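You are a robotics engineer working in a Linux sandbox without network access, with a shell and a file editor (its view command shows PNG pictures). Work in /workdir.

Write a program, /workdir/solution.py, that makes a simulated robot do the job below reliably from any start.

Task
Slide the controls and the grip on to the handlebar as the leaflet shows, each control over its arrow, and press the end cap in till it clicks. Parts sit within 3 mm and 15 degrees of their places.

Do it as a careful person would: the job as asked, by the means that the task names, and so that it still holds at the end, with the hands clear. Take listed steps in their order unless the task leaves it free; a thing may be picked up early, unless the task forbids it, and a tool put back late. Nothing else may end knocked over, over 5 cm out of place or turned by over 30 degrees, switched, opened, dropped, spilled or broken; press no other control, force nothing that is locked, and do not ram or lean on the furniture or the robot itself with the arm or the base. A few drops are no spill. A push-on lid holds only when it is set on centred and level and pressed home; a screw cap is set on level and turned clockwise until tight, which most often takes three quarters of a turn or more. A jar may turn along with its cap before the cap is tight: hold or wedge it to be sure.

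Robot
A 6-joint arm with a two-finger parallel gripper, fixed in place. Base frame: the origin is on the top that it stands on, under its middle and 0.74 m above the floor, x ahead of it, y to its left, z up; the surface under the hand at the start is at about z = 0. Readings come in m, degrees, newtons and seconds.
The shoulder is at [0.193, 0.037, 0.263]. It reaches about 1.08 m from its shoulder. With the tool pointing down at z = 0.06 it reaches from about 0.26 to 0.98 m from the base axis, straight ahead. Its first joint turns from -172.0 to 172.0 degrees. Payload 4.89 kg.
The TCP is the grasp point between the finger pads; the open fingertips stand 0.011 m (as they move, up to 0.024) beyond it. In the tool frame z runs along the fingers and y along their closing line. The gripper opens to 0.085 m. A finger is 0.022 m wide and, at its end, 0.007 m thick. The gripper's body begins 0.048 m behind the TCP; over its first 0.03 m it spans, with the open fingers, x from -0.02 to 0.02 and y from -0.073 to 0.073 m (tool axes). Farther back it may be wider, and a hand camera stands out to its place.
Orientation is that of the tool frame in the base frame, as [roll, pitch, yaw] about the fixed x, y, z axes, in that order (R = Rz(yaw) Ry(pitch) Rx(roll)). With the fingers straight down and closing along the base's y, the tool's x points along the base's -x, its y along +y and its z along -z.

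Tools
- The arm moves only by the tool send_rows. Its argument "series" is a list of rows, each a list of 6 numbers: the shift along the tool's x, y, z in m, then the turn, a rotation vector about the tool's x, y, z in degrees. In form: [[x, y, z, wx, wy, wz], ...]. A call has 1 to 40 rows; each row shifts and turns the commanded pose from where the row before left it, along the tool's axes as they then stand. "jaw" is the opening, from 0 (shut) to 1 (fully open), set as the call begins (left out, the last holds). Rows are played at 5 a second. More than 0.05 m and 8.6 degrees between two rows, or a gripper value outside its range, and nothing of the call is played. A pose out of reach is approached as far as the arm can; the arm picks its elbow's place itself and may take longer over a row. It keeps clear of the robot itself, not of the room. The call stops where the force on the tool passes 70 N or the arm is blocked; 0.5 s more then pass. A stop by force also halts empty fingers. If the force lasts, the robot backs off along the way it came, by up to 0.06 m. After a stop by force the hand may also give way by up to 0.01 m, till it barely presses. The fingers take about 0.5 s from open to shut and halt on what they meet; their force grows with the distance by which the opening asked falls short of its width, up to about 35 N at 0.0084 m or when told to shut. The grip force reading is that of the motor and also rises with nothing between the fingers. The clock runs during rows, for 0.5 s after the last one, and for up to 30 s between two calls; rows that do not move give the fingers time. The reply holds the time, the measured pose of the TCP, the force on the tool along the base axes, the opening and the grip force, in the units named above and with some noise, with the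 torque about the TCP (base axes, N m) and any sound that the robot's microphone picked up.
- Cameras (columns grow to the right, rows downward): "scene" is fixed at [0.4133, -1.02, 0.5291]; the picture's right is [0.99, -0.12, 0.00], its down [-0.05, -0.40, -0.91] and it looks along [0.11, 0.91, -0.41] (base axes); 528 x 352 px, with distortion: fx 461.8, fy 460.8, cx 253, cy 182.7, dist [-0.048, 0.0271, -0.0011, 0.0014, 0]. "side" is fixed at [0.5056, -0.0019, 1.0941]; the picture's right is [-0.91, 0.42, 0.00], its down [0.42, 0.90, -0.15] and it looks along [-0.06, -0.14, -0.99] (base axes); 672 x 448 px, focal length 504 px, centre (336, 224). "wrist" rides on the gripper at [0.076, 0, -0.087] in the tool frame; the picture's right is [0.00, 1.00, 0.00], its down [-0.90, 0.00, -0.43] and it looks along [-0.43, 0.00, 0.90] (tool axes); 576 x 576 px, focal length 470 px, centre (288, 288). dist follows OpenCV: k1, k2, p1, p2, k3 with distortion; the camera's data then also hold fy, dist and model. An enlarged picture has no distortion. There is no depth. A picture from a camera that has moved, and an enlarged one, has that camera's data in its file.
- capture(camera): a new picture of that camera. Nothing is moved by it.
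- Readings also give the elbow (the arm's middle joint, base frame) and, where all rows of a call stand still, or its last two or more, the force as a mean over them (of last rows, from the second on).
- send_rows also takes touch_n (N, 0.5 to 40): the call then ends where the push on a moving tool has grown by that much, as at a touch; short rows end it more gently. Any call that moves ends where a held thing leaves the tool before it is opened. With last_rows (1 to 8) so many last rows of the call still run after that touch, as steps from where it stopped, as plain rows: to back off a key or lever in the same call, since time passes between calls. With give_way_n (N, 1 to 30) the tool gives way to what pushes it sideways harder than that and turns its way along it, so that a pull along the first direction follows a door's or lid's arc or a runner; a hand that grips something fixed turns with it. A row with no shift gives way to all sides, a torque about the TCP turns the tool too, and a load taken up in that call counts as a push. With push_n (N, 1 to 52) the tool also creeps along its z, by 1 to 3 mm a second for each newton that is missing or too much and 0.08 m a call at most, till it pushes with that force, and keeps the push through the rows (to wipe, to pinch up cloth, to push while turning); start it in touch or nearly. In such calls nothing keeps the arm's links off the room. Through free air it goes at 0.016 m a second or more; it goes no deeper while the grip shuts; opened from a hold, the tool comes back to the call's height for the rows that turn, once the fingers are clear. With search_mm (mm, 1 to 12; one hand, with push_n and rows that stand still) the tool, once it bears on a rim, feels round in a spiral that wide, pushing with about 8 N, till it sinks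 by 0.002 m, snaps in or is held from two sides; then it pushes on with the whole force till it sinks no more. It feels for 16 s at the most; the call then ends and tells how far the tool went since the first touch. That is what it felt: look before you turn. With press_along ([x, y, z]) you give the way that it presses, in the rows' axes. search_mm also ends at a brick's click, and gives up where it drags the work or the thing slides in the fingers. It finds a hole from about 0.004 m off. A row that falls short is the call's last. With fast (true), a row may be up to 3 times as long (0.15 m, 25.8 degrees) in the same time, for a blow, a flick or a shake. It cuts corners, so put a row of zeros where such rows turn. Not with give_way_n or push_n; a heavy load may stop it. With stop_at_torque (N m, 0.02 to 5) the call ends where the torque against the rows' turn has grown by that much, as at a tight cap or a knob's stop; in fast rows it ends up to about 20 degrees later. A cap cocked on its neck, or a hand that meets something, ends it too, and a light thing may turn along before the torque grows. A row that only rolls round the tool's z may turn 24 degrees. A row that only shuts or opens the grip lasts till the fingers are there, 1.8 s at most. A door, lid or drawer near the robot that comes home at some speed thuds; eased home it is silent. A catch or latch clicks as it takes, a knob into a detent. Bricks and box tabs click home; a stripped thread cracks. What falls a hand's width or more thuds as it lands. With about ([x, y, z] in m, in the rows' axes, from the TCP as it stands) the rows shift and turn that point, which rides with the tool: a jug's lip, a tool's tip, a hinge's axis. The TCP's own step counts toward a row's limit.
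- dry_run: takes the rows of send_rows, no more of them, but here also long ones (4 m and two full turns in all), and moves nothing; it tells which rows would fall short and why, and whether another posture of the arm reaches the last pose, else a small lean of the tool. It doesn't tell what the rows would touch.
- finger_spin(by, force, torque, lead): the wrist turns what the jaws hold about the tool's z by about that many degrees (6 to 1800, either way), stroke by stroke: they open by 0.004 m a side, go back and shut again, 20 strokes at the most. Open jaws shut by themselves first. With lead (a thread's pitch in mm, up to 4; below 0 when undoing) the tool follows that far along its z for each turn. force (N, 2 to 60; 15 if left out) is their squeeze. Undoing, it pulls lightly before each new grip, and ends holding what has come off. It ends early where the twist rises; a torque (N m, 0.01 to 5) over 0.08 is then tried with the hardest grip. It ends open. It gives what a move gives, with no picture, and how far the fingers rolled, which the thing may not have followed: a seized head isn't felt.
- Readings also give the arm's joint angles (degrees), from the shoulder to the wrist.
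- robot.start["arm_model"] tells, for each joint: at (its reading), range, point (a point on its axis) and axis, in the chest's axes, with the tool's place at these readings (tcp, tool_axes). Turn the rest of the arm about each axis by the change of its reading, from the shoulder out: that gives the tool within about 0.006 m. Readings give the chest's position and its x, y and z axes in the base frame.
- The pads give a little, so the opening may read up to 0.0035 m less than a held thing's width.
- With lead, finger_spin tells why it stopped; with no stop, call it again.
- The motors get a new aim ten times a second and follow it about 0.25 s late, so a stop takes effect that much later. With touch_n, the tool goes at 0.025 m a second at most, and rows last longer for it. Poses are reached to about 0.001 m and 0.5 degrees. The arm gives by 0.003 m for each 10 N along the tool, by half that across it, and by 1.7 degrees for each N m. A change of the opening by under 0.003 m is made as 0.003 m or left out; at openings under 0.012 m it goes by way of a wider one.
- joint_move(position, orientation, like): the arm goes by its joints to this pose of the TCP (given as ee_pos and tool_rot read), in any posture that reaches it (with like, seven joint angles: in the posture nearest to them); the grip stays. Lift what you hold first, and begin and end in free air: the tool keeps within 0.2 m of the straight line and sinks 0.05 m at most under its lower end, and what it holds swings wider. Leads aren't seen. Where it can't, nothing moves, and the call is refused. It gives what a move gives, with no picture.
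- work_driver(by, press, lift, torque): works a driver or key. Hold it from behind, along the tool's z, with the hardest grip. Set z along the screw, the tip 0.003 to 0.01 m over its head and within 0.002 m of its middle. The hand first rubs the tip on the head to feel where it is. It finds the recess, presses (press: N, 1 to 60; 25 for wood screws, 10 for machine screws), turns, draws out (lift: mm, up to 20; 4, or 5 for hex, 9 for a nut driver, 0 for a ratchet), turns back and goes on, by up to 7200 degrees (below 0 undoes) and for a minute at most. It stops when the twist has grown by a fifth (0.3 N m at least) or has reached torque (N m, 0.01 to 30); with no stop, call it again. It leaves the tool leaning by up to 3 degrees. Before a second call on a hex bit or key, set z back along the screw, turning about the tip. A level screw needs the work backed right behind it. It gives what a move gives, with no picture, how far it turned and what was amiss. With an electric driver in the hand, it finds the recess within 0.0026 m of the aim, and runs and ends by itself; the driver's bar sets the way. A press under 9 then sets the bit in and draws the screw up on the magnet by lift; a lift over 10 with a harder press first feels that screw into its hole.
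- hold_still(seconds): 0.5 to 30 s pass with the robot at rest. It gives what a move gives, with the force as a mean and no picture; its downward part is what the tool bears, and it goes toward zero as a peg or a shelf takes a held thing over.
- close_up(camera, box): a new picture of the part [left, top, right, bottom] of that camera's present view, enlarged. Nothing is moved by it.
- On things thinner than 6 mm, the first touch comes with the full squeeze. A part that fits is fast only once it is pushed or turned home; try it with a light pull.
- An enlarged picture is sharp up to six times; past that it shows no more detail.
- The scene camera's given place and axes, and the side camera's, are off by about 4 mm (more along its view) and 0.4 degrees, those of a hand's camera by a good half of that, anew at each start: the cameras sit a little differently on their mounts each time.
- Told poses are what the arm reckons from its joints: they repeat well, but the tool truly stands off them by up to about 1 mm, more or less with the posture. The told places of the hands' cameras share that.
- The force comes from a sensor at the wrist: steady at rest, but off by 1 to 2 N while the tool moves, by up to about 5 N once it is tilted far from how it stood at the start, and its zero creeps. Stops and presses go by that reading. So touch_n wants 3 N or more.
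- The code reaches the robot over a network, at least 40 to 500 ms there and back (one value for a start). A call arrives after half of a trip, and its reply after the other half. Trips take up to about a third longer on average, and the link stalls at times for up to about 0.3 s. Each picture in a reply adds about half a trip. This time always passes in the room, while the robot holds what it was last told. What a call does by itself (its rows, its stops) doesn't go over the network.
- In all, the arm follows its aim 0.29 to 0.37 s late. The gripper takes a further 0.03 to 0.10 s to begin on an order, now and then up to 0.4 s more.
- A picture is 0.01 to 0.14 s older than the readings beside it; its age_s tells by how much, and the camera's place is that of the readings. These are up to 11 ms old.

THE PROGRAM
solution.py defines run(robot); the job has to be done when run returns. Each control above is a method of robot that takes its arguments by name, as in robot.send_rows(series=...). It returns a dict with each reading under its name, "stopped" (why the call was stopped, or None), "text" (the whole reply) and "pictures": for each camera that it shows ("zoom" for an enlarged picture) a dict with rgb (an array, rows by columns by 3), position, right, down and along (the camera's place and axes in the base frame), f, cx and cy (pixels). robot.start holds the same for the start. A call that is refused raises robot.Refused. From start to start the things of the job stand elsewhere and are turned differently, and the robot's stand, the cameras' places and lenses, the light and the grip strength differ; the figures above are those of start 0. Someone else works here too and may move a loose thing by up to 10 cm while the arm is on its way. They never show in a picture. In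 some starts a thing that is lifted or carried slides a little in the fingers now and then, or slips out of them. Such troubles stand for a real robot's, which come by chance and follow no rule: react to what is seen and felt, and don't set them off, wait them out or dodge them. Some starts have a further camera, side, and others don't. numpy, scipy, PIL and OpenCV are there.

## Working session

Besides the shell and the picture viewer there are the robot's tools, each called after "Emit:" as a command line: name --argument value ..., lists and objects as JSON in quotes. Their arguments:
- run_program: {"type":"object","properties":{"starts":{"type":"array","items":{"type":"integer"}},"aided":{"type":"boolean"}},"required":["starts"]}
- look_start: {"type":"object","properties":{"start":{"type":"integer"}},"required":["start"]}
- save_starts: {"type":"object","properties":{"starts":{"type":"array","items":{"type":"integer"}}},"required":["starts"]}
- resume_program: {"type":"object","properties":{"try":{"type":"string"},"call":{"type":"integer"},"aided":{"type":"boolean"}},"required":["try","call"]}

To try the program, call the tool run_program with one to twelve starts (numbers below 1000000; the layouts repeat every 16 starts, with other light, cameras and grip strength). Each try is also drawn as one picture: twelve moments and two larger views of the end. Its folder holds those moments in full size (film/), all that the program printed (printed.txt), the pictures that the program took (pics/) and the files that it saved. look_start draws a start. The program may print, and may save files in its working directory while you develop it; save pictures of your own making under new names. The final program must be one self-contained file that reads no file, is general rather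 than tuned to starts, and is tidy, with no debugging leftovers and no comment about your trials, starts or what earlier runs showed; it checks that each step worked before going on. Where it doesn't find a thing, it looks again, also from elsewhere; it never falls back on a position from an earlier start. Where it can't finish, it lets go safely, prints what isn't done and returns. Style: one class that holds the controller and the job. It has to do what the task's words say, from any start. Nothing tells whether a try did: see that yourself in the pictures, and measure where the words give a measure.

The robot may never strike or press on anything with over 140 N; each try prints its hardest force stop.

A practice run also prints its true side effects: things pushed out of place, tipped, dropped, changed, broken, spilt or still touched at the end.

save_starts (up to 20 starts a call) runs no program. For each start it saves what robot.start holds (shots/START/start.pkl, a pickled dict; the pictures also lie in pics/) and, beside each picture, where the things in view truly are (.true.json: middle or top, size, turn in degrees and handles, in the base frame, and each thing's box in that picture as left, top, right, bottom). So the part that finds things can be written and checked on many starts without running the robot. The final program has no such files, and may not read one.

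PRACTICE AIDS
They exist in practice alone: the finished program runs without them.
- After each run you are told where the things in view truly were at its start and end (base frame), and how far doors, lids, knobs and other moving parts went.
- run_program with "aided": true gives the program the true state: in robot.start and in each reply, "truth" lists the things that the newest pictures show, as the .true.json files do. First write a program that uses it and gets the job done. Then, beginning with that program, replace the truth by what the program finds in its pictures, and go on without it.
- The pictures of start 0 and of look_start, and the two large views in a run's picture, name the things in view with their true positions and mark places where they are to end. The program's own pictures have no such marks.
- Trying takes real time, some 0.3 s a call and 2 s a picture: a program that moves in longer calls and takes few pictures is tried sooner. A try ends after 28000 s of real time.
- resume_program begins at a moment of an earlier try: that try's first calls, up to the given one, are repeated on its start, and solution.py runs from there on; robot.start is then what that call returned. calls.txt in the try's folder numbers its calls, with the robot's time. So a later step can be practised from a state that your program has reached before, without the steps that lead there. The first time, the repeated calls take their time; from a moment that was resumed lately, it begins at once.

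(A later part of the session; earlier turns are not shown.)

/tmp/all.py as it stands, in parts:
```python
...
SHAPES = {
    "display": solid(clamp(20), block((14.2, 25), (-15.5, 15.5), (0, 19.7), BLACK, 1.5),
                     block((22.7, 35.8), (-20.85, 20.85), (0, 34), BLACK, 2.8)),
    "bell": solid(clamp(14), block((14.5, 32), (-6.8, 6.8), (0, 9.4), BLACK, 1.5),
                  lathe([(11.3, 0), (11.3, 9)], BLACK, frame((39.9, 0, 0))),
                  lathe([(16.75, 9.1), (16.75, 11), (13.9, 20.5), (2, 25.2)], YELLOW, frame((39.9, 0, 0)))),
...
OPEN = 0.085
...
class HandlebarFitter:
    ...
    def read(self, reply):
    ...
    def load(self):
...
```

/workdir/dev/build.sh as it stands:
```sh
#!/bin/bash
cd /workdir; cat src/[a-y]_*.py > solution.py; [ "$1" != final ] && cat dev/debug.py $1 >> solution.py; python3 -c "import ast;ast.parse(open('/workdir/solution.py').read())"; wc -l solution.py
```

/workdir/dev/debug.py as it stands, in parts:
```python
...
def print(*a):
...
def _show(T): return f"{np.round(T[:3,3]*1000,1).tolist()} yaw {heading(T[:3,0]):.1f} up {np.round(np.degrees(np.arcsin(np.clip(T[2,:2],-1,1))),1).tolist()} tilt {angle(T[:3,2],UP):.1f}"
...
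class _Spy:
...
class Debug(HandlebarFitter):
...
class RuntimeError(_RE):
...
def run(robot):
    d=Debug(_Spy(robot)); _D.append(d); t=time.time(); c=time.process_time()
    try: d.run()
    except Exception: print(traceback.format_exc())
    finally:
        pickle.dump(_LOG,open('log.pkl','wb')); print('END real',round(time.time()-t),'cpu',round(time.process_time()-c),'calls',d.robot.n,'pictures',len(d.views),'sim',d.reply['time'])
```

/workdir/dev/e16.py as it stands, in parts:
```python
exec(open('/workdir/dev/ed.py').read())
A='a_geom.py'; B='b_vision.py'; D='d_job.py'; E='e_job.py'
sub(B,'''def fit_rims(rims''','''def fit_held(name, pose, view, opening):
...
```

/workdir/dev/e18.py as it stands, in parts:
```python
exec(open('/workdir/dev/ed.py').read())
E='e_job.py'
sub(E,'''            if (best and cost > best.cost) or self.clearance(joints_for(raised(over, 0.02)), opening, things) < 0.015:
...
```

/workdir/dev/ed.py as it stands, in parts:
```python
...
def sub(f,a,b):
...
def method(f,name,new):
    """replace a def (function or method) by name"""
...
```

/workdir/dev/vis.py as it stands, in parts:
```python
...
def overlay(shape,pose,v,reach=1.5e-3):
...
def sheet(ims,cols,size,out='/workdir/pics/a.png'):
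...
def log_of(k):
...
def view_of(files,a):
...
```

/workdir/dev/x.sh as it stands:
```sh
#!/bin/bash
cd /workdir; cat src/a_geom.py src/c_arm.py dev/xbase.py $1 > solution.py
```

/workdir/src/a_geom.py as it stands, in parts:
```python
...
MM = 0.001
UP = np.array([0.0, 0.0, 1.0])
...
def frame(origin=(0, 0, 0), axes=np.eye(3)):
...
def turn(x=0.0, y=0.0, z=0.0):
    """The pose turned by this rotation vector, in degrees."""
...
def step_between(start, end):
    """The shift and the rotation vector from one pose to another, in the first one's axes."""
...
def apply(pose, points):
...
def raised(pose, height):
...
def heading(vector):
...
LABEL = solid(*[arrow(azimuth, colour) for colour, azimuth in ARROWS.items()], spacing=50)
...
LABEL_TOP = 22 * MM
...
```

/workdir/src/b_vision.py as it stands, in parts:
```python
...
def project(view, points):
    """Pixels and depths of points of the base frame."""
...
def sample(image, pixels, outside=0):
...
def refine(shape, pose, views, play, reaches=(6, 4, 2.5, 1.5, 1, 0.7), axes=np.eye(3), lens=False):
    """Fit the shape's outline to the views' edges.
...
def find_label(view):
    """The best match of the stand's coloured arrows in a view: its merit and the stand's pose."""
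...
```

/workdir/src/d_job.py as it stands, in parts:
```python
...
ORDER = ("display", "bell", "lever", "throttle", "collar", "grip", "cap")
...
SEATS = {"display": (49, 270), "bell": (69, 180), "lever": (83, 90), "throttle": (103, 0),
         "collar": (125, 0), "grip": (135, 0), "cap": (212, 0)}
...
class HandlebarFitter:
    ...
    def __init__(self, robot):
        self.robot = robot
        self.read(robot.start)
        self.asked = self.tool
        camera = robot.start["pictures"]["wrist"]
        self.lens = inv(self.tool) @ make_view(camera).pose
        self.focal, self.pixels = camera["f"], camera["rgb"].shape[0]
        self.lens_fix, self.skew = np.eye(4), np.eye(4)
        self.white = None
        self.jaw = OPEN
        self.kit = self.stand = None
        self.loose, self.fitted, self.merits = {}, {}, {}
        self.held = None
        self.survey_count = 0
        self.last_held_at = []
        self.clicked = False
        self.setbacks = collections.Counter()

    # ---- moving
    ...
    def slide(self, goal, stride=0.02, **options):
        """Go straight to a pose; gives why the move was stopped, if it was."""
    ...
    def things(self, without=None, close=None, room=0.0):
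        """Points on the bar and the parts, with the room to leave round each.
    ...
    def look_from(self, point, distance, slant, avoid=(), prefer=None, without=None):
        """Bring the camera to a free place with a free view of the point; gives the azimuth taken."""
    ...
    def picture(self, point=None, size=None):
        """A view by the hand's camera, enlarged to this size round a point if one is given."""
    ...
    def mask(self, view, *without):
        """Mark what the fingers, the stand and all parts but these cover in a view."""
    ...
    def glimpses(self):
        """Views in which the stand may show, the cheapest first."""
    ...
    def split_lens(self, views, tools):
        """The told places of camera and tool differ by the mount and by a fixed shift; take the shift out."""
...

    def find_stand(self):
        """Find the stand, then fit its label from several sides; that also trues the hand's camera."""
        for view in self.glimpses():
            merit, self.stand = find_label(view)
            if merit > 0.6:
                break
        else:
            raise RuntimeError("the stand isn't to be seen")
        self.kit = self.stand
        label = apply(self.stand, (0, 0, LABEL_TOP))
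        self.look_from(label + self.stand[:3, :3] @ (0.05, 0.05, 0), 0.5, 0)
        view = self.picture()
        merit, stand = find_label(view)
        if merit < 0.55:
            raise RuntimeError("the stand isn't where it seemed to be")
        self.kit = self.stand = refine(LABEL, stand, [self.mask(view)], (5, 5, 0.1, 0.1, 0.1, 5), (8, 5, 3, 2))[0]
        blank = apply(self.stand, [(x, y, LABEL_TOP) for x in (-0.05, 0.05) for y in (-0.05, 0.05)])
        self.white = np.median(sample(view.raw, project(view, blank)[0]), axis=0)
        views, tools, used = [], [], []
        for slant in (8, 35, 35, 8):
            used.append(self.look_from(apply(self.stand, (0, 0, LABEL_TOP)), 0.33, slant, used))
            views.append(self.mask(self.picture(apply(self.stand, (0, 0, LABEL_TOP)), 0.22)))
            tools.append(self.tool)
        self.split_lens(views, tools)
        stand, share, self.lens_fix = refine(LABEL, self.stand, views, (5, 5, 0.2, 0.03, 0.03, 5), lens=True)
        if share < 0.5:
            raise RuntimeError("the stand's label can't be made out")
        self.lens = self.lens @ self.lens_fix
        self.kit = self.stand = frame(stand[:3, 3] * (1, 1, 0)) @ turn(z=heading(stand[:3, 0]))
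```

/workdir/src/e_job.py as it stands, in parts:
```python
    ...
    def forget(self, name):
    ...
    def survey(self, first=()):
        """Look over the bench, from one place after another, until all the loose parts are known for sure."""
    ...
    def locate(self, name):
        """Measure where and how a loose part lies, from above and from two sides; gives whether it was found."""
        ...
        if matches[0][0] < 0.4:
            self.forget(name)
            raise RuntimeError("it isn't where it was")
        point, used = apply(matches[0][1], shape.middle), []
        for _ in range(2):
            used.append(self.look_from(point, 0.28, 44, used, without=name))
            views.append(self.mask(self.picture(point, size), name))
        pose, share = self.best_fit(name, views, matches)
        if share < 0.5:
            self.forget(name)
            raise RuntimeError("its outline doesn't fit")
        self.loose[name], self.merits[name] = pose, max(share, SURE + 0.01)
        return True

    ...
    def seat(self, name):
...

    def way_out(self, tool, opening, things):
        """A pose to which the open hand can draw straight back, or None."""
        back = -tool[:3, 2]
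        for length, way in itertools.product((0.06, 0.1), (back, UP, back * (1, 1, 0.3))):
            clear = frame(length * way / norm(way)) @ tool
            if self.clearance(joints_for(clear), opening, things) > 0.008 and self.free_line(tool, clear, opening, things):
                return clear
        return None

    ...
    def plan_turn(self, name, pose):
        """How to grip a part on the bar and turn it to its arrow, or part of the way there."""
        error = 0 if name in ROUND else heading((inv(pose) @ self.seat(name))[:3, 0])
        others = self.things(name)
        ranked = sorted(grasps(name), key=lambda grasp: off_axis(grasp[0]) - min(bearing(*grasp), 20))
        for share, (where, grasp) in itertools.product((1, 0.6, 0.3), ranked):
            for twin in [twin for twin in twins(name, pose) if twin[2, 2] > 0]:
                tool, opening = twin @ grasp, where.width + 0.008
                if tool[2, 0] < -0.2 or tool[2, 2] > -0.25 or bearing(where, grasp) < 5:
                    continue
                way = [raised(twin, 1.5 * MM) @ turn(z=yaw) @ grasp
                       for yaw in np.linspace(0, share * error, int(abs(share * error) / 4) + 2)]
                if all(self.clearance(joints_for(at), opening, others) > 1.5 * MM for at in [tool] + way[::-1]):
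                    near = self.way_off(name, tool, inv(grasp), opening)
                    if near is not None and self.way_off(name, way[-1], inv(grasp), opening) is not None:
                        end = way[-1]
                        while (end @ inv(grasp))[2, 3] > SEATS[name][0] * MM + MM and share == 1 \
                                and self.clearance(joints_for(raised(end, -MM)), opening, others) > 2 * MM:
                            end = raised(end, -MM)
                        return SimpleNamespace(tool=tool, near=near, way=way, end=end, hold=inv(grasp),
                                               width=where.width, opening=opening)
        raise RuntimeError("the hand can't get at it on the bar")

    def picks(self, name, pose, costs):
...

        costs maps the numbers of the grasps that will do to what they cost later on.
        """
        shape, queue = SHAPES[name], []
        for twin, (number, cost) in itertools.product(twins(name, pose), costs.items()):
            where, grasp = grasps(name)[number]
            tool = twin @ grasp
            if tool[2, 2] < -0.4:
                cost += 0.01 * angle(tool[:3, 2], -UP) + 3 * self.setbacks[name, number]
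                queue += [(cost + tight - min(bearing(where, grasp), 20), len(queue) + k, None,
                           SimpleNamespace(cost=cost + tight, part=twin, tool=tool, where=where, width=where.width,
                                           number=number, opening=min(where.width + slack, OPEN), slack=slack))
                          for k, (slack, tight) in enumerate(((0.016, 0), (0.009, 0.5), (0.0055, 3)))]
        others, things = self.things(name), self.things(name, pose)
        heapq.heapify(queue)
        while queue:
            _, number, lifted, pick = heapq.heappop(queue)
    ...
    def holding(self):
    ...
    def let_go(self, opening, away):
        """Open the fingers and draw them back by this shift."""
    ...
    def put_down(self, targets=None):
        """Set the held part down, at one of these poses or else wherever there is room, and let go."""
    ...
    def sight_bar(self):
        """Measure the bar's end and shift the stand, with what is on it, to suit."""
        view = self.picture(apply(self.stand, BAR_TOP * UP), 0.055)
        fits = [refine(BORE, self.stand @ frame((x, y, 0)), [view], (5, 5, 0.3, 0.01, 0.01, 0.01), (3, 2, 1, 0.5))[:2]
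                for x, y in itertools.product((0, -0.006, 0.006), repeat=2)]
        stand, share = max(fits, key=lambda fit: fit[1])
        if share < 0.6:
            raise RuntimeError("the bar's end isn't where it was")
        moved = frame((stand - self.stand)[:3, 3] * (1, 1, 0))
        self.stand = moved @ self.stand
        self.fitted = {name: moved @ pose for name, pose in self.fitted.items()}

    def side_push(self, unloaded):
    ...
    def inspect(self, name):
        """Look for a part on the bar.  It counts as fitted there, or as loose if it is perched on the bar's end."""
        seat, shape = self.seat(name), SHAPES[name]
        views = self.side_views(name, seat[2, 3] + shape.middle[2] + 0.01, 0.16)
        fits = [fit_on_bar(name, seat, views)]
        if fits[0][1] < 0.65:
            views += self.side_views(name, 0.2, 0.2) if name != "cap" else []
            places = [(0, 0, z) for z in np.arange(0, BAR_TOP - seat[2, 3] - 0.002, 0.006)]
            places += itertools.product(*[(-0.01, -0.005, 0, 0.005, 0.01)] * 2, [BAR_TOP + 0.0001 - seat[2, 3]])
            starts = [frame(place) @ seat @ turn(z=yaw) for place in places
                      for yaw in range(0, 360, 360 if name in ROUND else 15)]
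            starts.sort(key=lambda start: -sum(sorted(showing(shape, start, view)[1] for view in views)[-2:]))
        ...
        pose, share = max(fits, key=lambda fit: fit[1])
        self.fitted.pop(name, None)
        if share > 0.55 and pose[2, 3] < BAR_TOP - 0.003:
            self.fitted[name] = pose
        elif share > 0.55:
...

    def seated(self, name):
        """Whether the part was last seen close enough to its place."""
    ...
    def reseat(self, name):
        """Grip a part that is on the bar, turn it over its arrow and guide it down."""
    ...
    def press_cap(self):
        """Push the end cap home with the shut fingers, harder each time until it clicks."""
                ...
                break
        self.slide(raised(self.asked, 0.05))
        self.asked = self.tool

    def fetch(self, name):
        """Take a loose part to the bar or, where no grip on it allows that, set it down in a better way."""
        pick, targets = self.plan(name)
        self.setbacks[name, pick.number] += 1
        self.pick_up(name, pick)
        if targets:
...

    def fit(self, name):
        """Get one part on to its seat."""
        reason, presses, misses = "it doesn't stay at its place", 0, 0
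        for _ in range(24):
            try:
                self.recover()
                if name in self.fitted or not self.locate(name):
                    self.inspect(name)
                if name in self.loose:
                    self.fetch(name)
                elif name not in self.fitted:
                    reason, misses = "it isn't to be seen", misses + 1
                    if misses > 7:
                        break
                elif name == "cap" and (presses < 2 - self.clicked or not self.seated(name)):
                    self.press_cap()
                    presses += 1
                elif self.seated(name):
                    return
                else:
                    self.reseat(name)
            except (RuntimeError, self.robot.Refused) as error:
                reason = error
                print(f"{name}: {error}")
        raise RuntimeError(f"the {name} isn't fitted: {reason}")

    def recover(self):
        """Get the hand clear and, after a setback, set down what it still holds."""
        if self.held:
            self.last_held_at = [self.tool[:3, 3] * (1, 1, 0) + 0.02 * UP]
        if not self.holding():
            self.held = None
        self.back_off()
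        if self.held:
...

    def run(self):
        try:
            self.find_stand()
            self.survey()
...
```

```bash
cd /workdir; grep -v -E '^    #|spot time|SPOT|MOUNT|BAR moved' runs/027_start28/full.txt | sed -E 's/in tool.*//; s/shares \[([^,]*),[^]]*\]/shares[\1..]/' | cut -c1-150; for s in 21 24 25 28; do grep -E "HEARD|push_n" runs/027_start$s/full.txt | cut -c1-250; done
```

```text
STAND [285.0, -510.2, 0.0] yaw -90.0 up [0.0, 0.0] tilt 0.0 fix [-2.04, -1.07, 1.77, 0.12, -0.02, -0.06] skew [1.68, 0.04, 0.46] white [165.  156.5 14
  FIT display call 14 t 25.4
LOCATE display merit 0.80 share 0.66 [250.9, -194.8, 7.8] yaw 27.5 up [-5.6, -11.3] tilt 12.6  (1.5s)
PLAN display cost -7.5 lean 52 az -0 w 41.8 open 58 q [-29.0, 33.0, 142.0, 149.0, 136.0, -41.0] direct (2.4s)
  TAKE share [0.66] shift [-0.5, -0.5, 0.1] w 0.042
  HOLD display change [1.3, -0.7, 2.1, 0.0, -1.2, -0.3] shares [0.8] 
display: the arm didn't arrive (stopped in row 35: the held thing left the tool; the commanded pose is now the measured one)
LOCATE display merit 0.66 share 0.63 [276.2, -571.6, 23.0] yaw -178.4 up [-0.0, -0.0] tilt 0.0  (1.5s)
PLAN display cost -4.6 lean 45 az -0 w 41.8 open 58 q [-103.0, 40.0, 111.0, 137.0, 47.0, 70.0] direct (1.6s)
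  TAKE share [0.61] shift [0.5, -0.1, 0.0] w 0.042
  HOLD display change [0.0, 0.0, 0.0, -0.0, -0.0, -0.0] shares [] 
display: it isn't in the fingers as it should be
LOCATE display merit 0.69 share 0.68 [271.6, -572.0, 23.4] yaw -176.8 up [0.0, 0.0] tilt 0.0  (1.5s)
PLAN display cost -1.6 lean 45 az 0 w 41.8 open 58 q [-103.0, 40.0, 110.0, 134.0, 47.0, 68.0] direct (1.8s)
  TAKE share [0.61] shift [0.7, 0.2, 0.0] w 0.042
  HOLD display change [-1.1, -0.7, -2.4, -0.3, 1.9, 0.1] shares[0.77..] 
  HOLD display change [-0.1, -0.1, 0.4, -0.1, 1.1, -0.2] shares [0.84] 
  THREAD True [-0.2, 0.5, 217.7] yaw -90.0 up [0.2, 0.2] tilt 0.3
SEAT display shares[0.82] [-0.0..] yaw 0.6 up [-2.3, -0.1] tilt 2.3  (13s)
  FIT bell call 106 t 263.2
LOCATE bell merit 0.78 share 0.76 [193.3, -675.4, 9.0] yaw 81.6 up [-0.0, -0.0] tilt 0.0  (0.7s)
PLAN bell cost -5.4 lean 52 az 142 w 30.8 open 47 q [-100.0, 66.0, 52.0, 71.0, 62.0, 24.0] direct (9.4s)
  TAKE share [0.8] shift [0.4, 0.4, 0.0] w 0.0308
  HOLD bell change [-0.7, 0.1, 0.0, -2.0, -2.0, -2.8] shares [0.92] 
  HOLD bell change [-0.4, 0.3, 0.6, 1.0, 1.5, -0.3] shares [0.87] 
  THREAD True [0.4, -0.5, 219.9] yaw 179.8 up [-0.2, -0.1] tilt 0.2
SEAT bell shares[0.87] [-0.7..] yaw -0.1 up [-4.1, -0.1] tilt 4.1  (11s)
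  FIT lever call 142 t 343.0
LOCATE lever merit 0.80 share 0.65 [264.9, -265.1, 9.3] yaw -13.9 up [0.0, -0.0] tilt 0.0  (0.3s)
PLAN lever cost -15.9 lean -7 az -160 w 30.8 open 47 q [-82.0, 19.0, 154.0, 173.0, 83.0, -88.0] RESTAGE (11.0s)
  TAKE share [0.75] shift [0.2, -0.0, -0.1] w 0.0308
  HOLD lever change [0.5, 0.3, 0.4, 0.1, -0.9, -0.4] shares[0.78..] 
LOCATE lever merit 0.78 share 0.70 [82.3, -493.7, 0.1] yaw 38.6 up [0.0, -0.0] tilt 0.0  (0.3s)
PLAN lever cost -13.6 lean 53 az -160 w 30.8 open 47 q [-109.0, 50.0, 86.0, 85.0, 80.0, 8.0] direct (2.5s)
  TAKE share [0.62] shift [0.5, 0.3, -0.0] w 0.0308
  HOLD lever change [-0.2, 0.7, 0.1, -0.2, -1.1, -0.7] shares [0.87] 
  HOLD lever change [-0.1, 0.0, -1.0, -0.3, 1.8, -0.8] shares[0.78..] 
  THREAD True [0.4, -0.9, 217.5] yaw 90.0 up [-0.1, 0.2] tilt 0.2
SEAT lever shares[0.8] [-0.9..] yaw 0.1 up [-1.4, -1.0] tilt 1.8  (11s)
  FIT throttle call 201 t 494.5
LOCATE throttle merit 0.81 share 0.70 [127.1, -809.2, -0.0] yaw -42.3 up [-0.0, 0.0] tilt 0.0  (1.2s)
PLAN throttle cost -14.8 lean 52 az -142 w 38.7 open 55 q [-109.0, 65.0, 62.0, 109.0, 40.0, 66.0] direct (7.5s)
  TAKE share [0.69] shift [0.9, -0.0, 0.1] w 0.0388
  HOLD throttle change [-0.5, -0.0, -0.3, 0.9, -1.0, 0.3] shares [0.91] 
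throttle: the arm didn't arrive (stopped in row 10: the held thing left the tool; the commanded pose is now the measured one)
LOCATE throttle merit 0.85 share 0.74 [190.8, -740.2, 9.1] yaw -48.8 up [-0.0, 0.0] tilt 0.0  (1.0s)
PLAN throttle cost -14.1 lean 45 az -142 w 38.7 open 55 q [-105.0, 54.0, 86.0, 136.0, 45.0, 85.0] direct (5.4s)
  TAKE share [0.7] shift [0.4, 0.0, 0.1] w 0.0384
  HOLD throttle change [-0.6, -0.3, 0.9, 0.2, -0.1, 0.2] shares [0.99] 
  HOLD throttle change [-0.5, -0.4, -0.3, -2.4, 3.1, 1.0] shares [0.86] 
  THREAD True [-1.0, -0.5, 219.0] yaw 0.1 up [0.0, 0.1] tilt 0.1
SEAT throttle shares[0.88] [-0.4..] yaw 1.5 up [-0.4, -1.5] tilt 1.6  (16s)
  FIT collar call 273 t 662.9
LOCATE collar merit 0.84 share 0.84 [408.9, -509.4, 5.5] yaw -1.5 up [-16.5, -1.3] tilt 16.5  (0.2s)
PLAN collar cost -4.2 lean 39 az 0 w 34.8 open 51 q [-74.0, 53.0, 75.0, 91.0, 75.0, 43.0] direct (4.7s)
  TAKE share [1.0] shift [0.4, 0.4, 0.1] w 0.0348
  HOLD collar change [0.5, -0.5, 0.1, -0.0, -0.0, -0.0] shares [0.88] 
  HOLD collar change [0.0, -0.0, -0.0, 0.0, -0.0, 0.0] shares [0.92] 
  THREAD True [0.4, -0.4, 219.2] yaw 0.0 up [0.2, 0.0] tilt 0.2
SEAT collar shares[0.94] [0.1..] yaw -1.5 up [-0.9, -1.2] tilt 1.5  (9s)
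  FIT grip call 308 t 741.1
LOCATE grip merit 0.89 share 0.98 [359.3, -777.3, 9.6] yaw 3.3 up [0.0, -0.0] tilt 0.0  (0.1s)
PLAN grip cost -20.0 lean -0 az 107 w 32.6 open 49 q [-78.0, 58.0, 55.0, 112.0, 90.0, -81.0] direct (0.5s)
  TAKE share [0.99] shift [-0.5, -0.0, 0.2] w 0.0256
  HOLD grip change [0.5, -0.2, -0.0, 0.3, 0.0, -0.2] shares [0.99] 
  HOLD grip change [0.1, -0.1, -0.1, -0.1, -0.0, 0.0] shares [0.87] 
  THREAD True [0.2, 0.4, 217.2] yaw -0.1 up [-0.1, -0.0] tilt 0.1
SEAT grip shares[0.99] [-0.2..] yaw -1.7 up [0.0, -0.5] tilt 0.5  (7s)
  FIT cap call 347 t 811.6
LOCATE cap merit 0.99 share 0.76 [428.2, -725.0, 0.5] yaw 54.9 up [-0.0, 0.0] tilt 0.0  (0.7s)
PLAN cap cost -6.4 lean 0 az 50 w 32.0 open 48 q [-73.0, 59.0, 62.0, 121.0, 90.0, -128.0] direct (0.6s)
  TAKE share [0.98] shift [-0.0, -0.5, 0.0] w 0.0316
  HOLD cap change [0.6, -0.5, 0.4, 0.0, 0.0, -0.0] shares [0.82] 
cap: the arm didn't arrive (stopped in row 13: the held thing left the tool; the commanded pose is now the measured one)
LOCATE cap merit 0.99 share 0.77 [309.8, -622.5, 9.6] yaw -157.7 up [0.0, -0.0] tilt 0.0  (0.8s)
PLAN cap cost -5.0 lean 7 az 0 w 32.0 open 48 q [-82.0, 44.0, 90.0, 129.0, 85.0, 46.0] direct (0.7s)
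  TAKE share [1.0] shift [0.0, 0.0, 0.0] w 0.032
  HOLD cap change [-0.2, 0.2, 0.2, -0.0, -0.0, -0.1] shares [0.83] 
  HOLD cap change [0.0, -0.0, -0.0, -0.0, -0.1, -0.0] shares [0.84] 
  THREAD True [-0.2, -0.1, 218.9] yaw -0.0 up [-0.0, -0.1] tilt 0.1
SEAT cap shares[1.0] [0.6..] yaw 2.1 up [1.4, 0.5] tilt 1.5  (8s)
SEAT cap shares[0.99] [0.4..] yaw 0.7 up [0.5, 0.0] tilt 0.6  (9s)
END real 1105 cpu 120 calls 408 pictures 123 sim 926.2
    #327 t837 n12 {'push_n': 16.0} p[527.4, -52.0, 259.5] F[-3.1, 0.9, 15.6] w0.0  HEARD snap 
    #315 t626 n13 {'touch_n': 4.0} p[526.5, -194.0, 261.1] F[-1.1, 0.7, 0.8] w0.0 STOP row 13: touch HEARD snap 
    #316 t629 n12 {'push_n': 16.0} p[526.5, -194.0, 261.0] F[-4.6, 2.8, 17.1] w0.0   
    #291 t613 n12 {'push_n': 16.0} p[440.5, -336.2, 260.4] F[-2.9, 4.0, 17.5] w0.0  HEARD snap 
    #30 t70 n35  p[237.2, -569.0, 273.2] F[1.0, 0.9, 1.0] w0.0 STOP row 35: the held thing left the tool HEARD thud 
    #217 t537 n19  p[237.0, -691.3, 255.1] F[1.7, 0.4, 0.8] w0.0 STOP row 10: the held thing left the tool HEARD thud 
    #363 t843 n22  p[293.0, -598.5, 286.3] F[0.0, -0.6, 0.4] w0.0 STOP row 13: the held thing left the tool HEARD thud 
    #392 t894 n4 {'jaw': 0.47} p[285.6, -512.4, 253.1] F[-0.6, -0.3, 1.0] w40.4  HEARD snap 
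    #402 t916 n12 {'push_n': 16.0} p[285.0, -510.9, 261.1] F[-1.4, 3.0, 15.3] w0.0   
```

View /workdir/runs/027_start28/film.png

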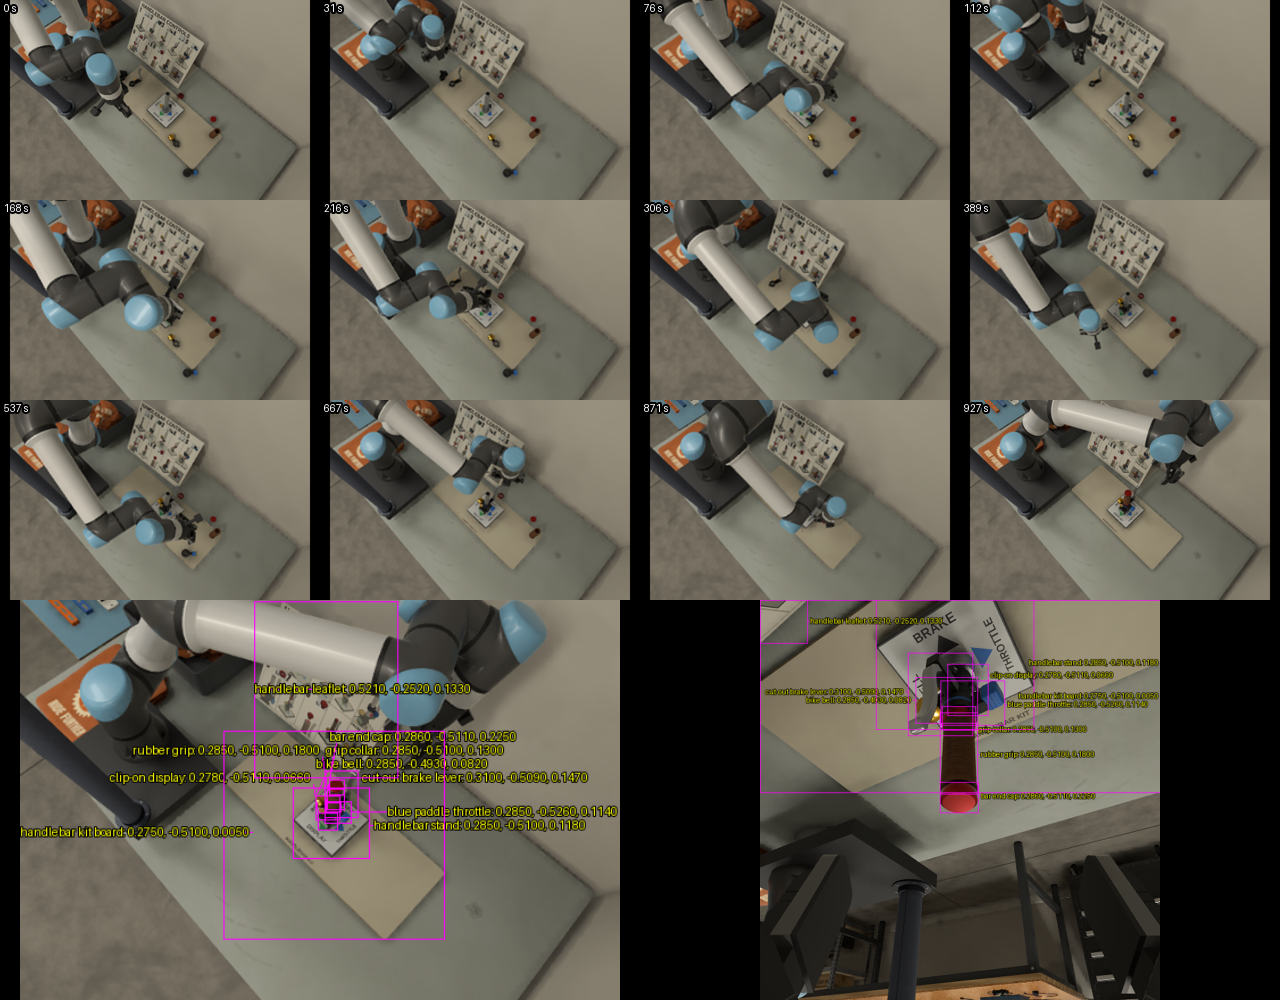

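```bash
cd /workdir; cat > dev/t28.py <<'EOF'
exec(open('/workdir/dev/vis.py').read())
name=sys.argv[1]; ims=[]
for d in sorted(glob.glob('/workdir/runs/02[67]_*'))[::int(sys.argv[2])]:
    d,L,files=log_of(d)
    es=[e for e in L if e['kind']=='locate' and e['name']==name][-1:]
    for e in es:
        print(d[-8:],round(e['share'],2))
        ims+=[overlay(SHAPES[name],e['pose'],view_of(files,a))[130:-130,130:-130] for a in e['views']]
sheet(ims[:12],4,430)
EOF
python3 dev/t28.py display 2
```

```text
_start17 0.7
_start20 0.61
_start24 0.73
_start28 0.68
```

View /workdir/pics/a.png

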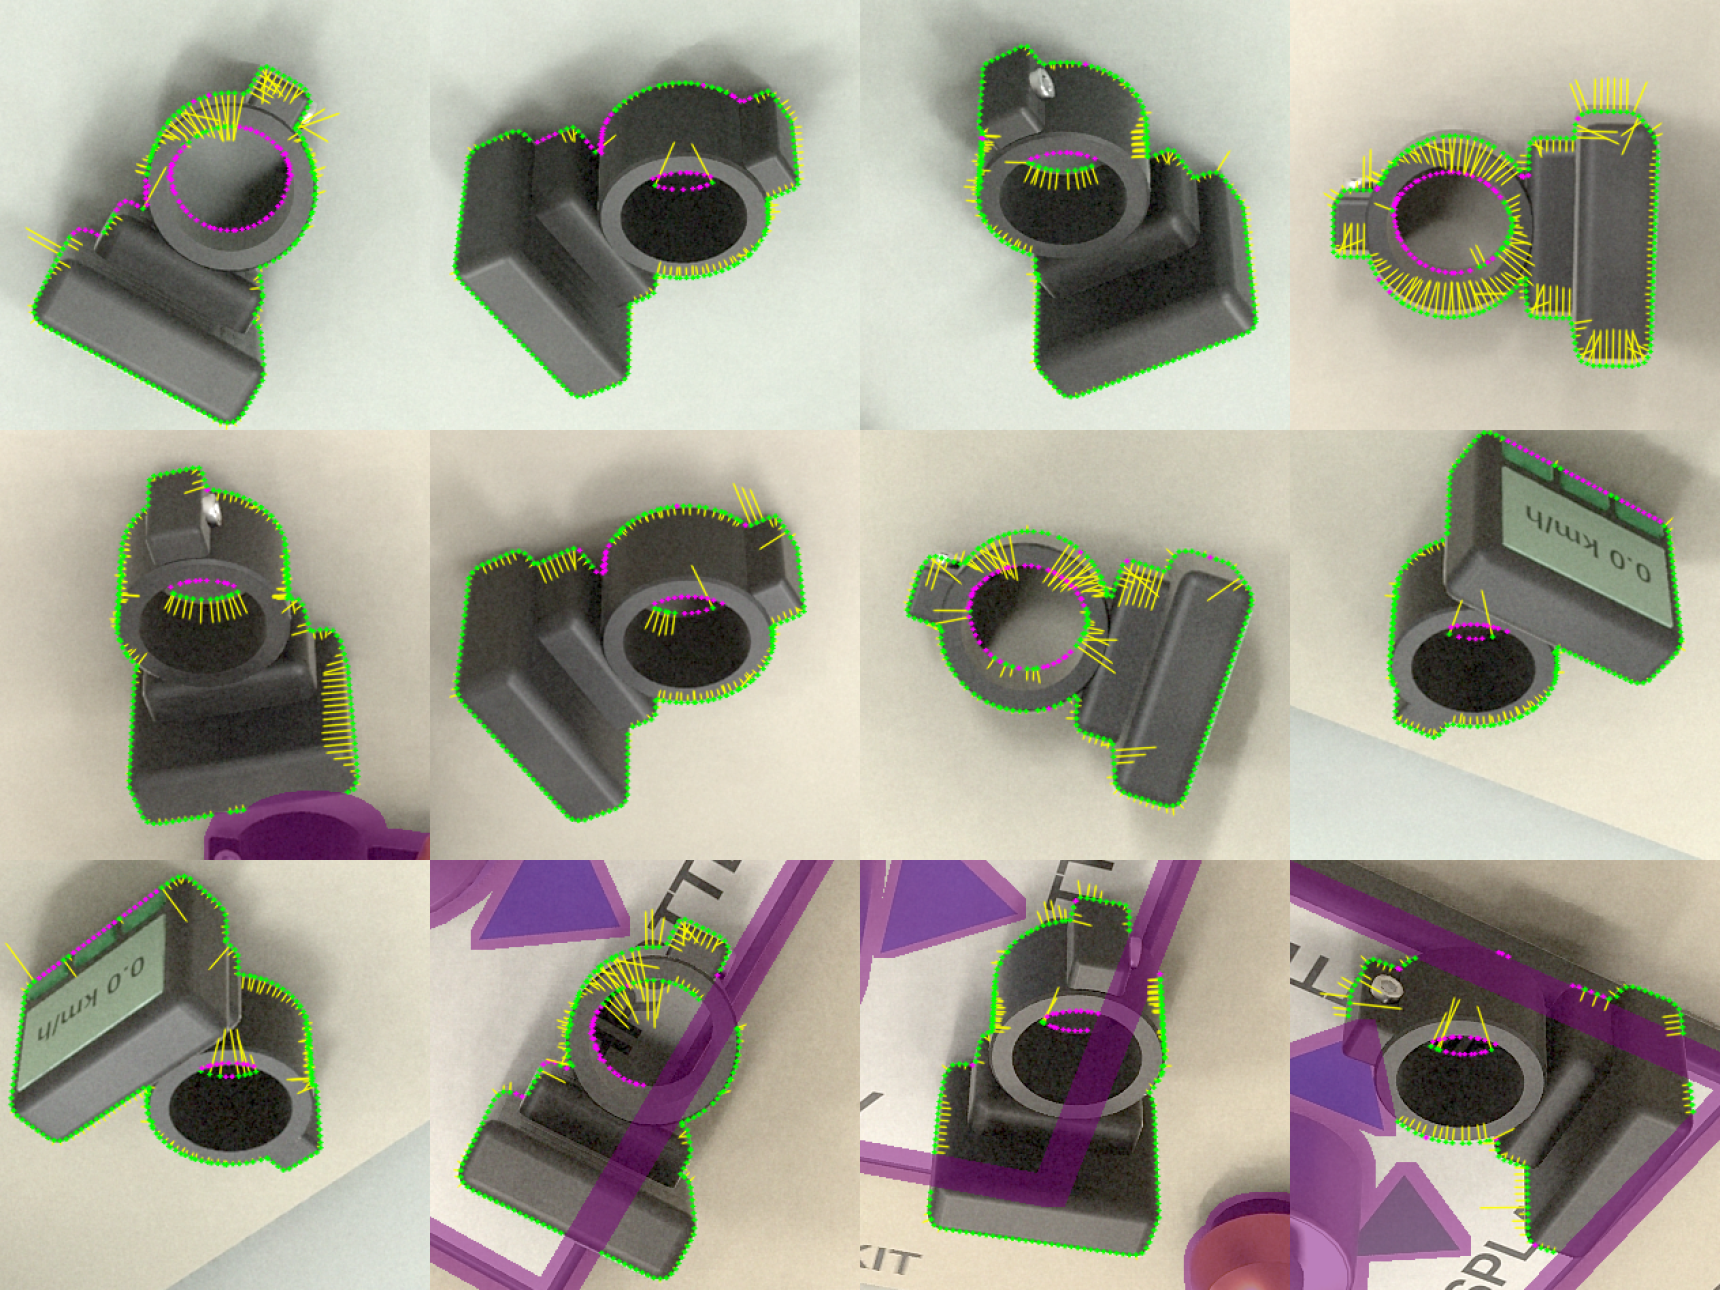

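```bash
cd /workdir; cat > dev/e19.py <<'EOF'
exec(open('/workdir/dev/ed.py').read())
A='a_geom.py'; B='b_vision.py'; D='d_job.py'; E='e_job.py'
sub(D,'''        self.clicked = False
''','''        self.stand_in_doubt = False
        self.clicked, self.presses = False, 0
''')
sub(D,'''        self.setbacks = collections.Counter()
''','''        self.tries = collections.Counter()
        self.troubles = (RuntimeError, ValueError, cv2.error, robot.Refused)
''')
method(D,'find_stand','''    def find_stand(self):
        for view in self.glimpses():
            merit, self.stand = find_label(view)
            try:
                if merit > 0.6:
                    return self.measure_stand()
            except self.troubles as error:
                print(f"stand: {error}")
        self.kit = None
        raise RuntimeError("the stand isn't to be seen")

    def measure_stand(self):
        """Fit the stand's label from several sides; that also trues the hand's camera."""
        self.kit, self.skew = self.stand, np.eye(4)
        self.look_from(apply(self.stand, (0.05, 0.05, LABEL_TOP)), 0.5, 0)
        view = self.picture()
        merit, stand = find_label(view)
        if merit < 0.55:
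            raise RuntimeError("it isn't where it seemed to be")
        self.kit = self.stand = refine(LABEL, stand, [self.mask(view)], (5, 5, 0.1, 0.1, 0.1, 5), (8, 5, 3, 2))[0]
        blank = apply(self.stand, [(x, y, LABEL_TOP) for x in (-0.05, 0.05) for y in (-0.05, 0.05)])
        self.white = np.median(sample(view.raw, project(view, blank)[0]), axis=0)
        label, views, tools, used = apply(self.stand, LABEL_TOP * UP), [], [], []
        for slant in (8, 35, 35, 8):
            used.append(self.look_from(label, 0.33, slant, used))
            views.append(self.mask(self.picture(label, 0.22)))
            tools.append(self.tool)
        self.split_lens(views, tools)
        stand, share, lens_fix = refine(LABEL, self.stand, views, (5, 5, 0.2, 0.03, 0.03, 5), lens=True)
        if share < 0.5:
            raise RuntimeError("its label can't be made out")
        self.lens, self.lens_fix = self.lens @ lens_fix, lens_fix
        self.shift_stand(stand)
        self.kit = self.stand

    def shift_stand(self, pose):
        """Take the stand, with what is on it, to be at this pose."""
        moved = frame(pose[:3, 3] * (1, 1, 0)) @ turn(z=heading(pose[:3, 0])) @ inv(self.stand)
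        self.stand = moved @ self.stand
        self.fitted = {name: moved @ pose for name, pose in self.fitted.items()}

    def check_stand(self):
        """Look whether the stand has been pushed aside."""
        label, views, used = apply(self.stand, LABEL_TOP * UP), [], []
        for _ in range(3):
            used.append(self.look_from(label, 0.48, 25, used))
            views.append(self.picture(label, 0.42))
        fits = [refine(LABEL, start, views, (5, 5, 0.1, 0.03, 0.03, 5), (8, 5, 3, 2, 1))[:2]
                for start in [self.stand] + [find_label(view)[1] for view in views]]
        stand, share = max(fits, key=lambda fit: fit[1])
        if share > 0.4 and (share > fits[0][1] + 0.05 or norm(step_between(self.stand, stand) * (1e3, 1e3, 0, 0, 0, 1)) > 2.5):
            self.shift_stand(stand)
        self.stand_in_doubt = False
''')
sub(E,'''        if share < 0.6:
            raise RuntimeError("the bar's end isn't where it was")
        moved = frame((stand - self.stand)[:3, 3] * (1, 1, 0))
        self.stand = moved @ self.stand
        self.fitted = {name: moved @ pose for name, pose in self.fitted.items()}
''','''        if share < 0.6:
            self.stand_in_doubt = True
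            raise RuntimeError("the bar's end isn't where it was")
        self.shift_stand(stand)
''')
sub(E,'''        if share < 0.5:
            self.forget(name)
''','''        if share < 0.5 - 0.04 * min(3, self.tries[name, "outline"]):
            self.tries[name, "outline"] += 1
            self.forget(name)
''')
sub(E,'''3 * self.setbacks[name, number]''','''3 * self.tries[name, number]''')
sub(E,'''self.setbacks[name, pick.number] += 1''','''self.tries[name, pick.number] += 1''')
sub(E,'''        others = self.things(name)
        ranked = sorted(grasps''','''        lift = 0 if any(SEATS[other] > SEATS[name] for other in self.fitted) else 1.5 * MM
        others = self.things(name)
        ranked = sorted(grasps''')
sub(E,'raised(twin, 1.5 * MM) @ turn(z=yaw)','raised(twin, lift) @ turn(z=yaw)')
sub(E,'''        self.slide(raised(self.asked, 0.05))
        self.asked = self.tool
''','''        self.presses += 1
        self.slide(raised(self.asked, 0.05))
        self.asked = self.tool
''')
method(E,'fit','''    def fit(self, name):
        """Get one part on to its seat, and see that it is there."""
        reason, misses = "it doesn't stay at its place", 0
        for _ in range(30):
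            try:
                self.recover()
                if name in self.fitted or not self.locate(name):
                    self.inspect(name)
                if name in self.loose:
                    self.fetch(name)
                elif name not in self.fitted:
                    reason, misses = "it isn't to be seen", misses + 1
                    self.stand_in_doubt = misses % 3 == 2
                    if misses > 7:
                        break
                elif name == "cap" and (self.presses < (1 if self.clicked else 2) or not self.seated(name)):
                    self.press_cap()
                elif self.seated(name):
                    return
                else:
                    self.reseat(name)
            except self.troubles as error:
                reason = error
                print(f"{name}: {error}")
        raise RuntimeError(f"the {name} isn't at its place: {reason}")
''')
sub(E,'''        if self.held:
            self.put_down()
''','''        if self.held:
            self.put_down()
        if self.stand_in_doubt:
            self.check_stand()
''')
method(E,'run','''    def give_up(self):
        """Leave the hand empty and clear; with no better place, what it holds goes straight down."""
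        try:
            self.recover()
        except self.troubles:
            if self.holding():
                self.slide(raised(self.tool, -self.tool[2, 3]), 0.004, touch_n=4)
                self.let_go(self.held.width + 0.012, 0.08 * UP)

    def run(self):
        try:
            self.find_stand()
            self.survey()
            for name in ORDER + ORDER[:4]:
                self.fit(name)
        except self.troubles as error:
            print(f"Not done: {error}; not on the bar: {', '.join(n for n in ORDER if n not in self.fitted) or 'nothing'}")
            if self.kit is not None:
                self.give_up()
        else:
            print("All parts are at their places" + ("." if self.clicked else ", but the cap wasn't heard to click."))
''')
EOF
python3 dev/e19.py; bash dev/build.sh; cat dev/x.sh dev/xbase.py; grep -n "FIT" runs/027_start25/full.txt; tail -3 runs/027_start25/calls.txt | cut -c1-200
```

```text
1838 solution.py
#!/bin/bash
cd /workdir; cat src/a_geom.py src/c_arm.py dev/xbase.py $1 > solution.py

def _r(x,n=1): return np.round(np.asarray(x,float),n).tolist()
class X:
    def __init__(s,robot): s.r=robot; s.read(robot.start); s.cmd=s.tool.copy()
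    def read(s,o):
        s.o=o; s.tool=frame(o["ee_pos"], Rotation.from_euler("xyz", o["tool_rot"], degrees=True).as_matrix())
    def rows(s,rows,tag='',full=False,**k):
        o=s.r.send_rows(series=[[float(v) for v in r] for r in rows],**k); s.read(o)
        for r in rows: s.cmd=s.cmd@twist(np.array(r,float))
        e=(s.tool-s.cmd)[:3,3]*1000; a=s.tool[:3,:3]@step_between(s.cmd,s.tool)[3:]
        print(tag,f"t{o['time']:.1f}",{a_:(_r(b,2) if not isinstance(b,bool) else b) for a_,b in k.items()} or '','p',_r(s.tool[:3,3]*1000),'err',_r(e),_r(a),'F',o['contact_force'],'M',o['moment'],f"w{o['opening']*1000:.1f}",(o['stopped'] or '')[:70],o.get('heard') or '')
        if full: print('     ',' | '.join(l for l in o['text'].split('\n') if l.split(':')[0] not in o and not l.startswith(('chest','joints','hardest','truth')))[:600])
        if o['stopped']: s.cmd=s.tool.copy()
        return o
    def by(s,d,n=1,**k):
        v=s.cmd[:3,:3].T@np.array(d)*MM/n
        return s.rows([[*v,0,0,0]]*n,**k)
    def truth(s,*names):
        o=s.r.capture(camera='scene')
        for t in o['truth']:
            if any(n in t['name'] for n in names): print('   T',t['name'],t['centre'],t['foot_top_z'],t['yaw'],t['tilt'])
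21:  FIT display call 16 t 27.9
59:  FIT bell call 53 t 102.9
96:  FIT lever call 89 t 180.7
135:  FIT throttle call 127 t 260.9
191:  FIT collar call 183 t 399.9
226:  FIT grip call 217 t 478.6
266:  FIT cap call 256 t 548.4
295 618.7 s close_up
296 622.4 s send_rows
297 622.5 s close_up
```

```bash
cd /workdir; cat > dev/e20.py <<'EOF'
exec(open('/workdir/dev/ed.py').read())
E='e_job.py'
sub(E,'''        self.fitted.pop(name, None)
        if share > 0.55 and''','''        if not self.covered(name):
            self.fitted.pop(name, None)
        if share > 0.55 and''')
sub(E,'''        lift = 0 if any(SEATS[other] > SEATS[name] for other in self.fitted) else 1.5 * MM
        others = self.things(name)
''','''        others, lift = self.things(name), 0 if self.covered(name) else 1.5 * MM
''')
sub(E,'''    def way_out(self''','''    def covered(self, name):
        """Whether a later part is on the bar above this one."""
        return any(other in self.fitted for other in ORDER[ORDER.index(name) + 1:])

    def way_out(self''')
EOF
python3 dev/e20.py
cat > dev/rbase.py <<'EOF'
def resumed(robot,run,name):
    L=pickle.load(open(f'/workdir/runs/{run}/log.pkl','rb')); e=[e for e in L if e['kind']=='fit' and e['name']==name][0]
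    d=Debug.__new__(Debug); d.__dict__.update(stand_in_doubt=False,presses=0,tries=collections.Counter()); d.__dict__.update(e['state']); d.robot=_Spy(robot); d.views=[]; _D.append(d)
    d.troubles=(RuntimeError,robot.Refused); d.read(robot.start); d.asked=d.tool; return d
def guarded(f):
    def run(robot):
        try: f(robot)
        except Exception: print(traceback.format_exc())
        finally: pickle.dump(_LOG,open('log.pkl','wb'))
    return run
EOF
cat dev/rbase.py - > dev/r1.py <<'EOF'
@guarded
def run(robot):
    d=resumed(robot,'027_start25','cap'); d.forget('cap'); d.fitted['cap']=d.seat('cap'); d.clicked=True; d.presses=1; d.jaw=OPEN
    for n in ORDER[:4]: d.fit(n)
    true=d.stand
    d.check_stand(); print('same',_show(d.stand))
    d.shift_stand(frame((.05,-.04,0))@d.stand@turn(z=10)); d.check_stand(); print('refound',_show(d.stand),_show(true))
    # turn two controls away, then let the job mend it
    for n,a in (('bell',25),('display',-22)):
        h,az=SEATS[n]; SEATS[n]=(h,az+a)
        try: d.reseat(n)
        except RuntimeError as e: print('setup',e)
        SEATS[n]=(h,az); d.fitted[n]=d.seat(n)
    for n in ORDER[:4]: d.fit(n)
EOF
bash dev/build.sh dev/r1.py
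```

```text
1866 solution.py
```

Emit:
resume_program --try "027_start25" --call 296

```text
start 25: the program ran to its end; ended at 622 s after 0 calls; force stops 0; side effects: none; picture: runs/028_start25/film.png
truly, at the start (base frame, m): clip-on display middle [0.614, -0.255, 0.026], turned 60.0 degrees; bike bell middle [0.318, -0.18, 0.018], turned 154.0 degrees; cut-out brake lever middle [0.722, -0.383, 0.073], turned -19.0 degrees; blue paddle throttle middle [0.174, -0.213, 0.02], turned 32.0 degrees; grip collar middle [0.358, -0.451, 0.012], turned 56.0 degrees; rubber grip middle [0.187, -0.331, 0.054], turned -108.0 degrees; bar end cap middle [0.435, -0.478, 0.012], turned -180.0 degrees; handlebar stand middle [0.44, -0.335, 0.118], turned -180.0 degrees; handlebar kit board middle [0.44, -0.325, 0.005], turned -180.0 degrees; handlebar leaflet middle [0.705, -0.568, 0.133], turned 179.0 degrees
truly, at the end (base frame, m): clip-on display middle [0.44, -0.327, 0.066], turned 180.0 degrees; bike bell middle [0.458, -0.335, 0.082], turned 89.0 degrees; cut-out brake lever middle [0.442, -0.359, 0.147], turned -1.0 degrees; blue paddle throttle middle [0.425, -0.336, 0.114], turned -86.0 degrees; grip collar middle [0.44, -0.335, 0.13], turned -27.0 degrees; rubber grip middle [0.44, -0.335, 0.18], turned -158.0 degrees; bar end cap middle [0.44, -0.335, 0.224], turned 167.0 degrees; handlebar stand middle [0.44, -0.335, 0.118], turned -180.0 degrees; handlebar kit board middle [0.44, -0.325, 0.005], turned -180.0 degrees
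Traceback (most recent call last):
  File "solution.py", line 1849, in run
    try: f(robot)
         ~^^^^^^^
  File "solution.py", line 1856, in run
    for n in ORDER[:4]: d.fit(n)
                        ~~~~~^^^
  File "solution.py", line 1822, in fit
    _LOG.append(dict(kind='fit',name=name,pose=None,views=[],n=s.robot.n,state=_state(s))); print('  FIT',name,'call',s.robot.n,'t',s.reply['time']); pickle.dump(_LOG,open('log.pkl','wb')); super().fit(name)
                                                                               ~~~~~~^^^
  File "solution.py", line 1823, in _state
    def _state(s): return pickle.loads(pickle.dumps({k:v for k,v in s.__dict__.items() if k not in('robot','views','reply')}))
                                       ~~~~~~~~~~~~^^^^^^^^^^^^^^^^^^^^^^^^^^^^^^^^^^^^^^^^^^^^^^^^^^^^^^^^^^^^^^^^^^^^^^^^^^
_pickle.PicklingError: Can't pickle <class '<run_path>.RuntimeError'>: import of module '<run_path>' failed
```

```bash
cd /workdir; sed -i "s/('robot','views','reply')/('robot','views','reply','troubles')/g; s/d=Debug(_Spy(robot)); _D.append(d)/d=Debug(_Spy(robot)); d.troubles=(RuntimeError,robot.Refused); _D.append(d)/" dev/debug.py; bash dev/build.sh dev/r1.py
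```

```text
1866 solution.py
```

Emit:
resume_program --try "027_start25" --call 296

```text
start 25: the program ran to its end; ended at 802 s after 81 calls; force stops 0; side effects: none; picture: runs/029_start25/film.png
truly, at the start (base frame, m): clip-on display middle [0.614, -0.255, 0.026], turned 60.0 degrees; bike bell middle [0.318, -0.18, 0.018], turned 154.0 degrees; cut-out brake lever middle [0.722, -0.383, 0.073], turned -19.0 degrees; blue paddle throttle middle [0.174, -0.213, 0.02], turned 32.0 degrees; grip collar middle [0.358, -0.451, 0.012], turned 56.0 degrees; rubber grip middle [0.187, -0.331, 0.054], turned -108.0 degrees; bar end cap middle [0.435, -0.478, 0.012], turned -180.0 degrees; handlebar stand middle [0.44, -0.335, 0.118], turned -180.0 degrees; handlebar kit board middle [0.44, -0.325, 0.005], turned -180.0 degrees; handlebar leaflet middle [0.705, -0.568, 0.133], turned 179.0 degrees
truly, at the end (base frame, m): clip-on display middle [0.441, -0.328, 0.066], turned 173.0 degrees; bike bell middle [0.458, -0.334, 0.082], turned 92.0 degrees; cut-out brake lever middle [0.444, -0.359, 0.147], turned 3.0 degrees; blue paddle throttle middle [0.425, -0.335, 0.114], turned -90.0 degrees; grip collar middle [0.44, -0.335, 0.13], turned -30.0 degrees; rubber grip middle [0.44, -0.335, 0.18], turned -161.0 degrees; bar end cap middle [0.44, -0.335, 0.224], turned 167.0 degrees; handlebar stand middle [0.44, -0.335, 0.118], turned -180.0 degrees; handlebar kit board middle [0.44, -0.325, 0.005], turned -180.0 degrees; handlebar leaflet middle [0.705, -0.568, 0.133], turned 179.0 degrees
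same [440.4, -335.3, 0.0] yaw -179.9 up [0.0, 0.0] tilt 0.0
refound [440.7, -335.4, 0.0] yaw -180.0 up [0.0, 0.0] tilt 0.0 [440.4, -335.3, 0.0] yaw -179.9 up [0.0, 0.0] tilt 0.0
TURN bell w 34 lean 45 [0.0, 0.0, -0.6] yaw -10.6 up [-0.0, 0.0] tilt 0.0 (4s)
TURN display w 42 lean 45 [-0.0, -0.0, -0.4] yaw 15.1 up [-0.0, 0.0] tilt 0.0 (3s)
TURN throttle w 39 lean 53 [-0.0, 0.0, -0.1] yaw 0.0 up [-0.0, 0.0] tilt 0.0 (2s)
```

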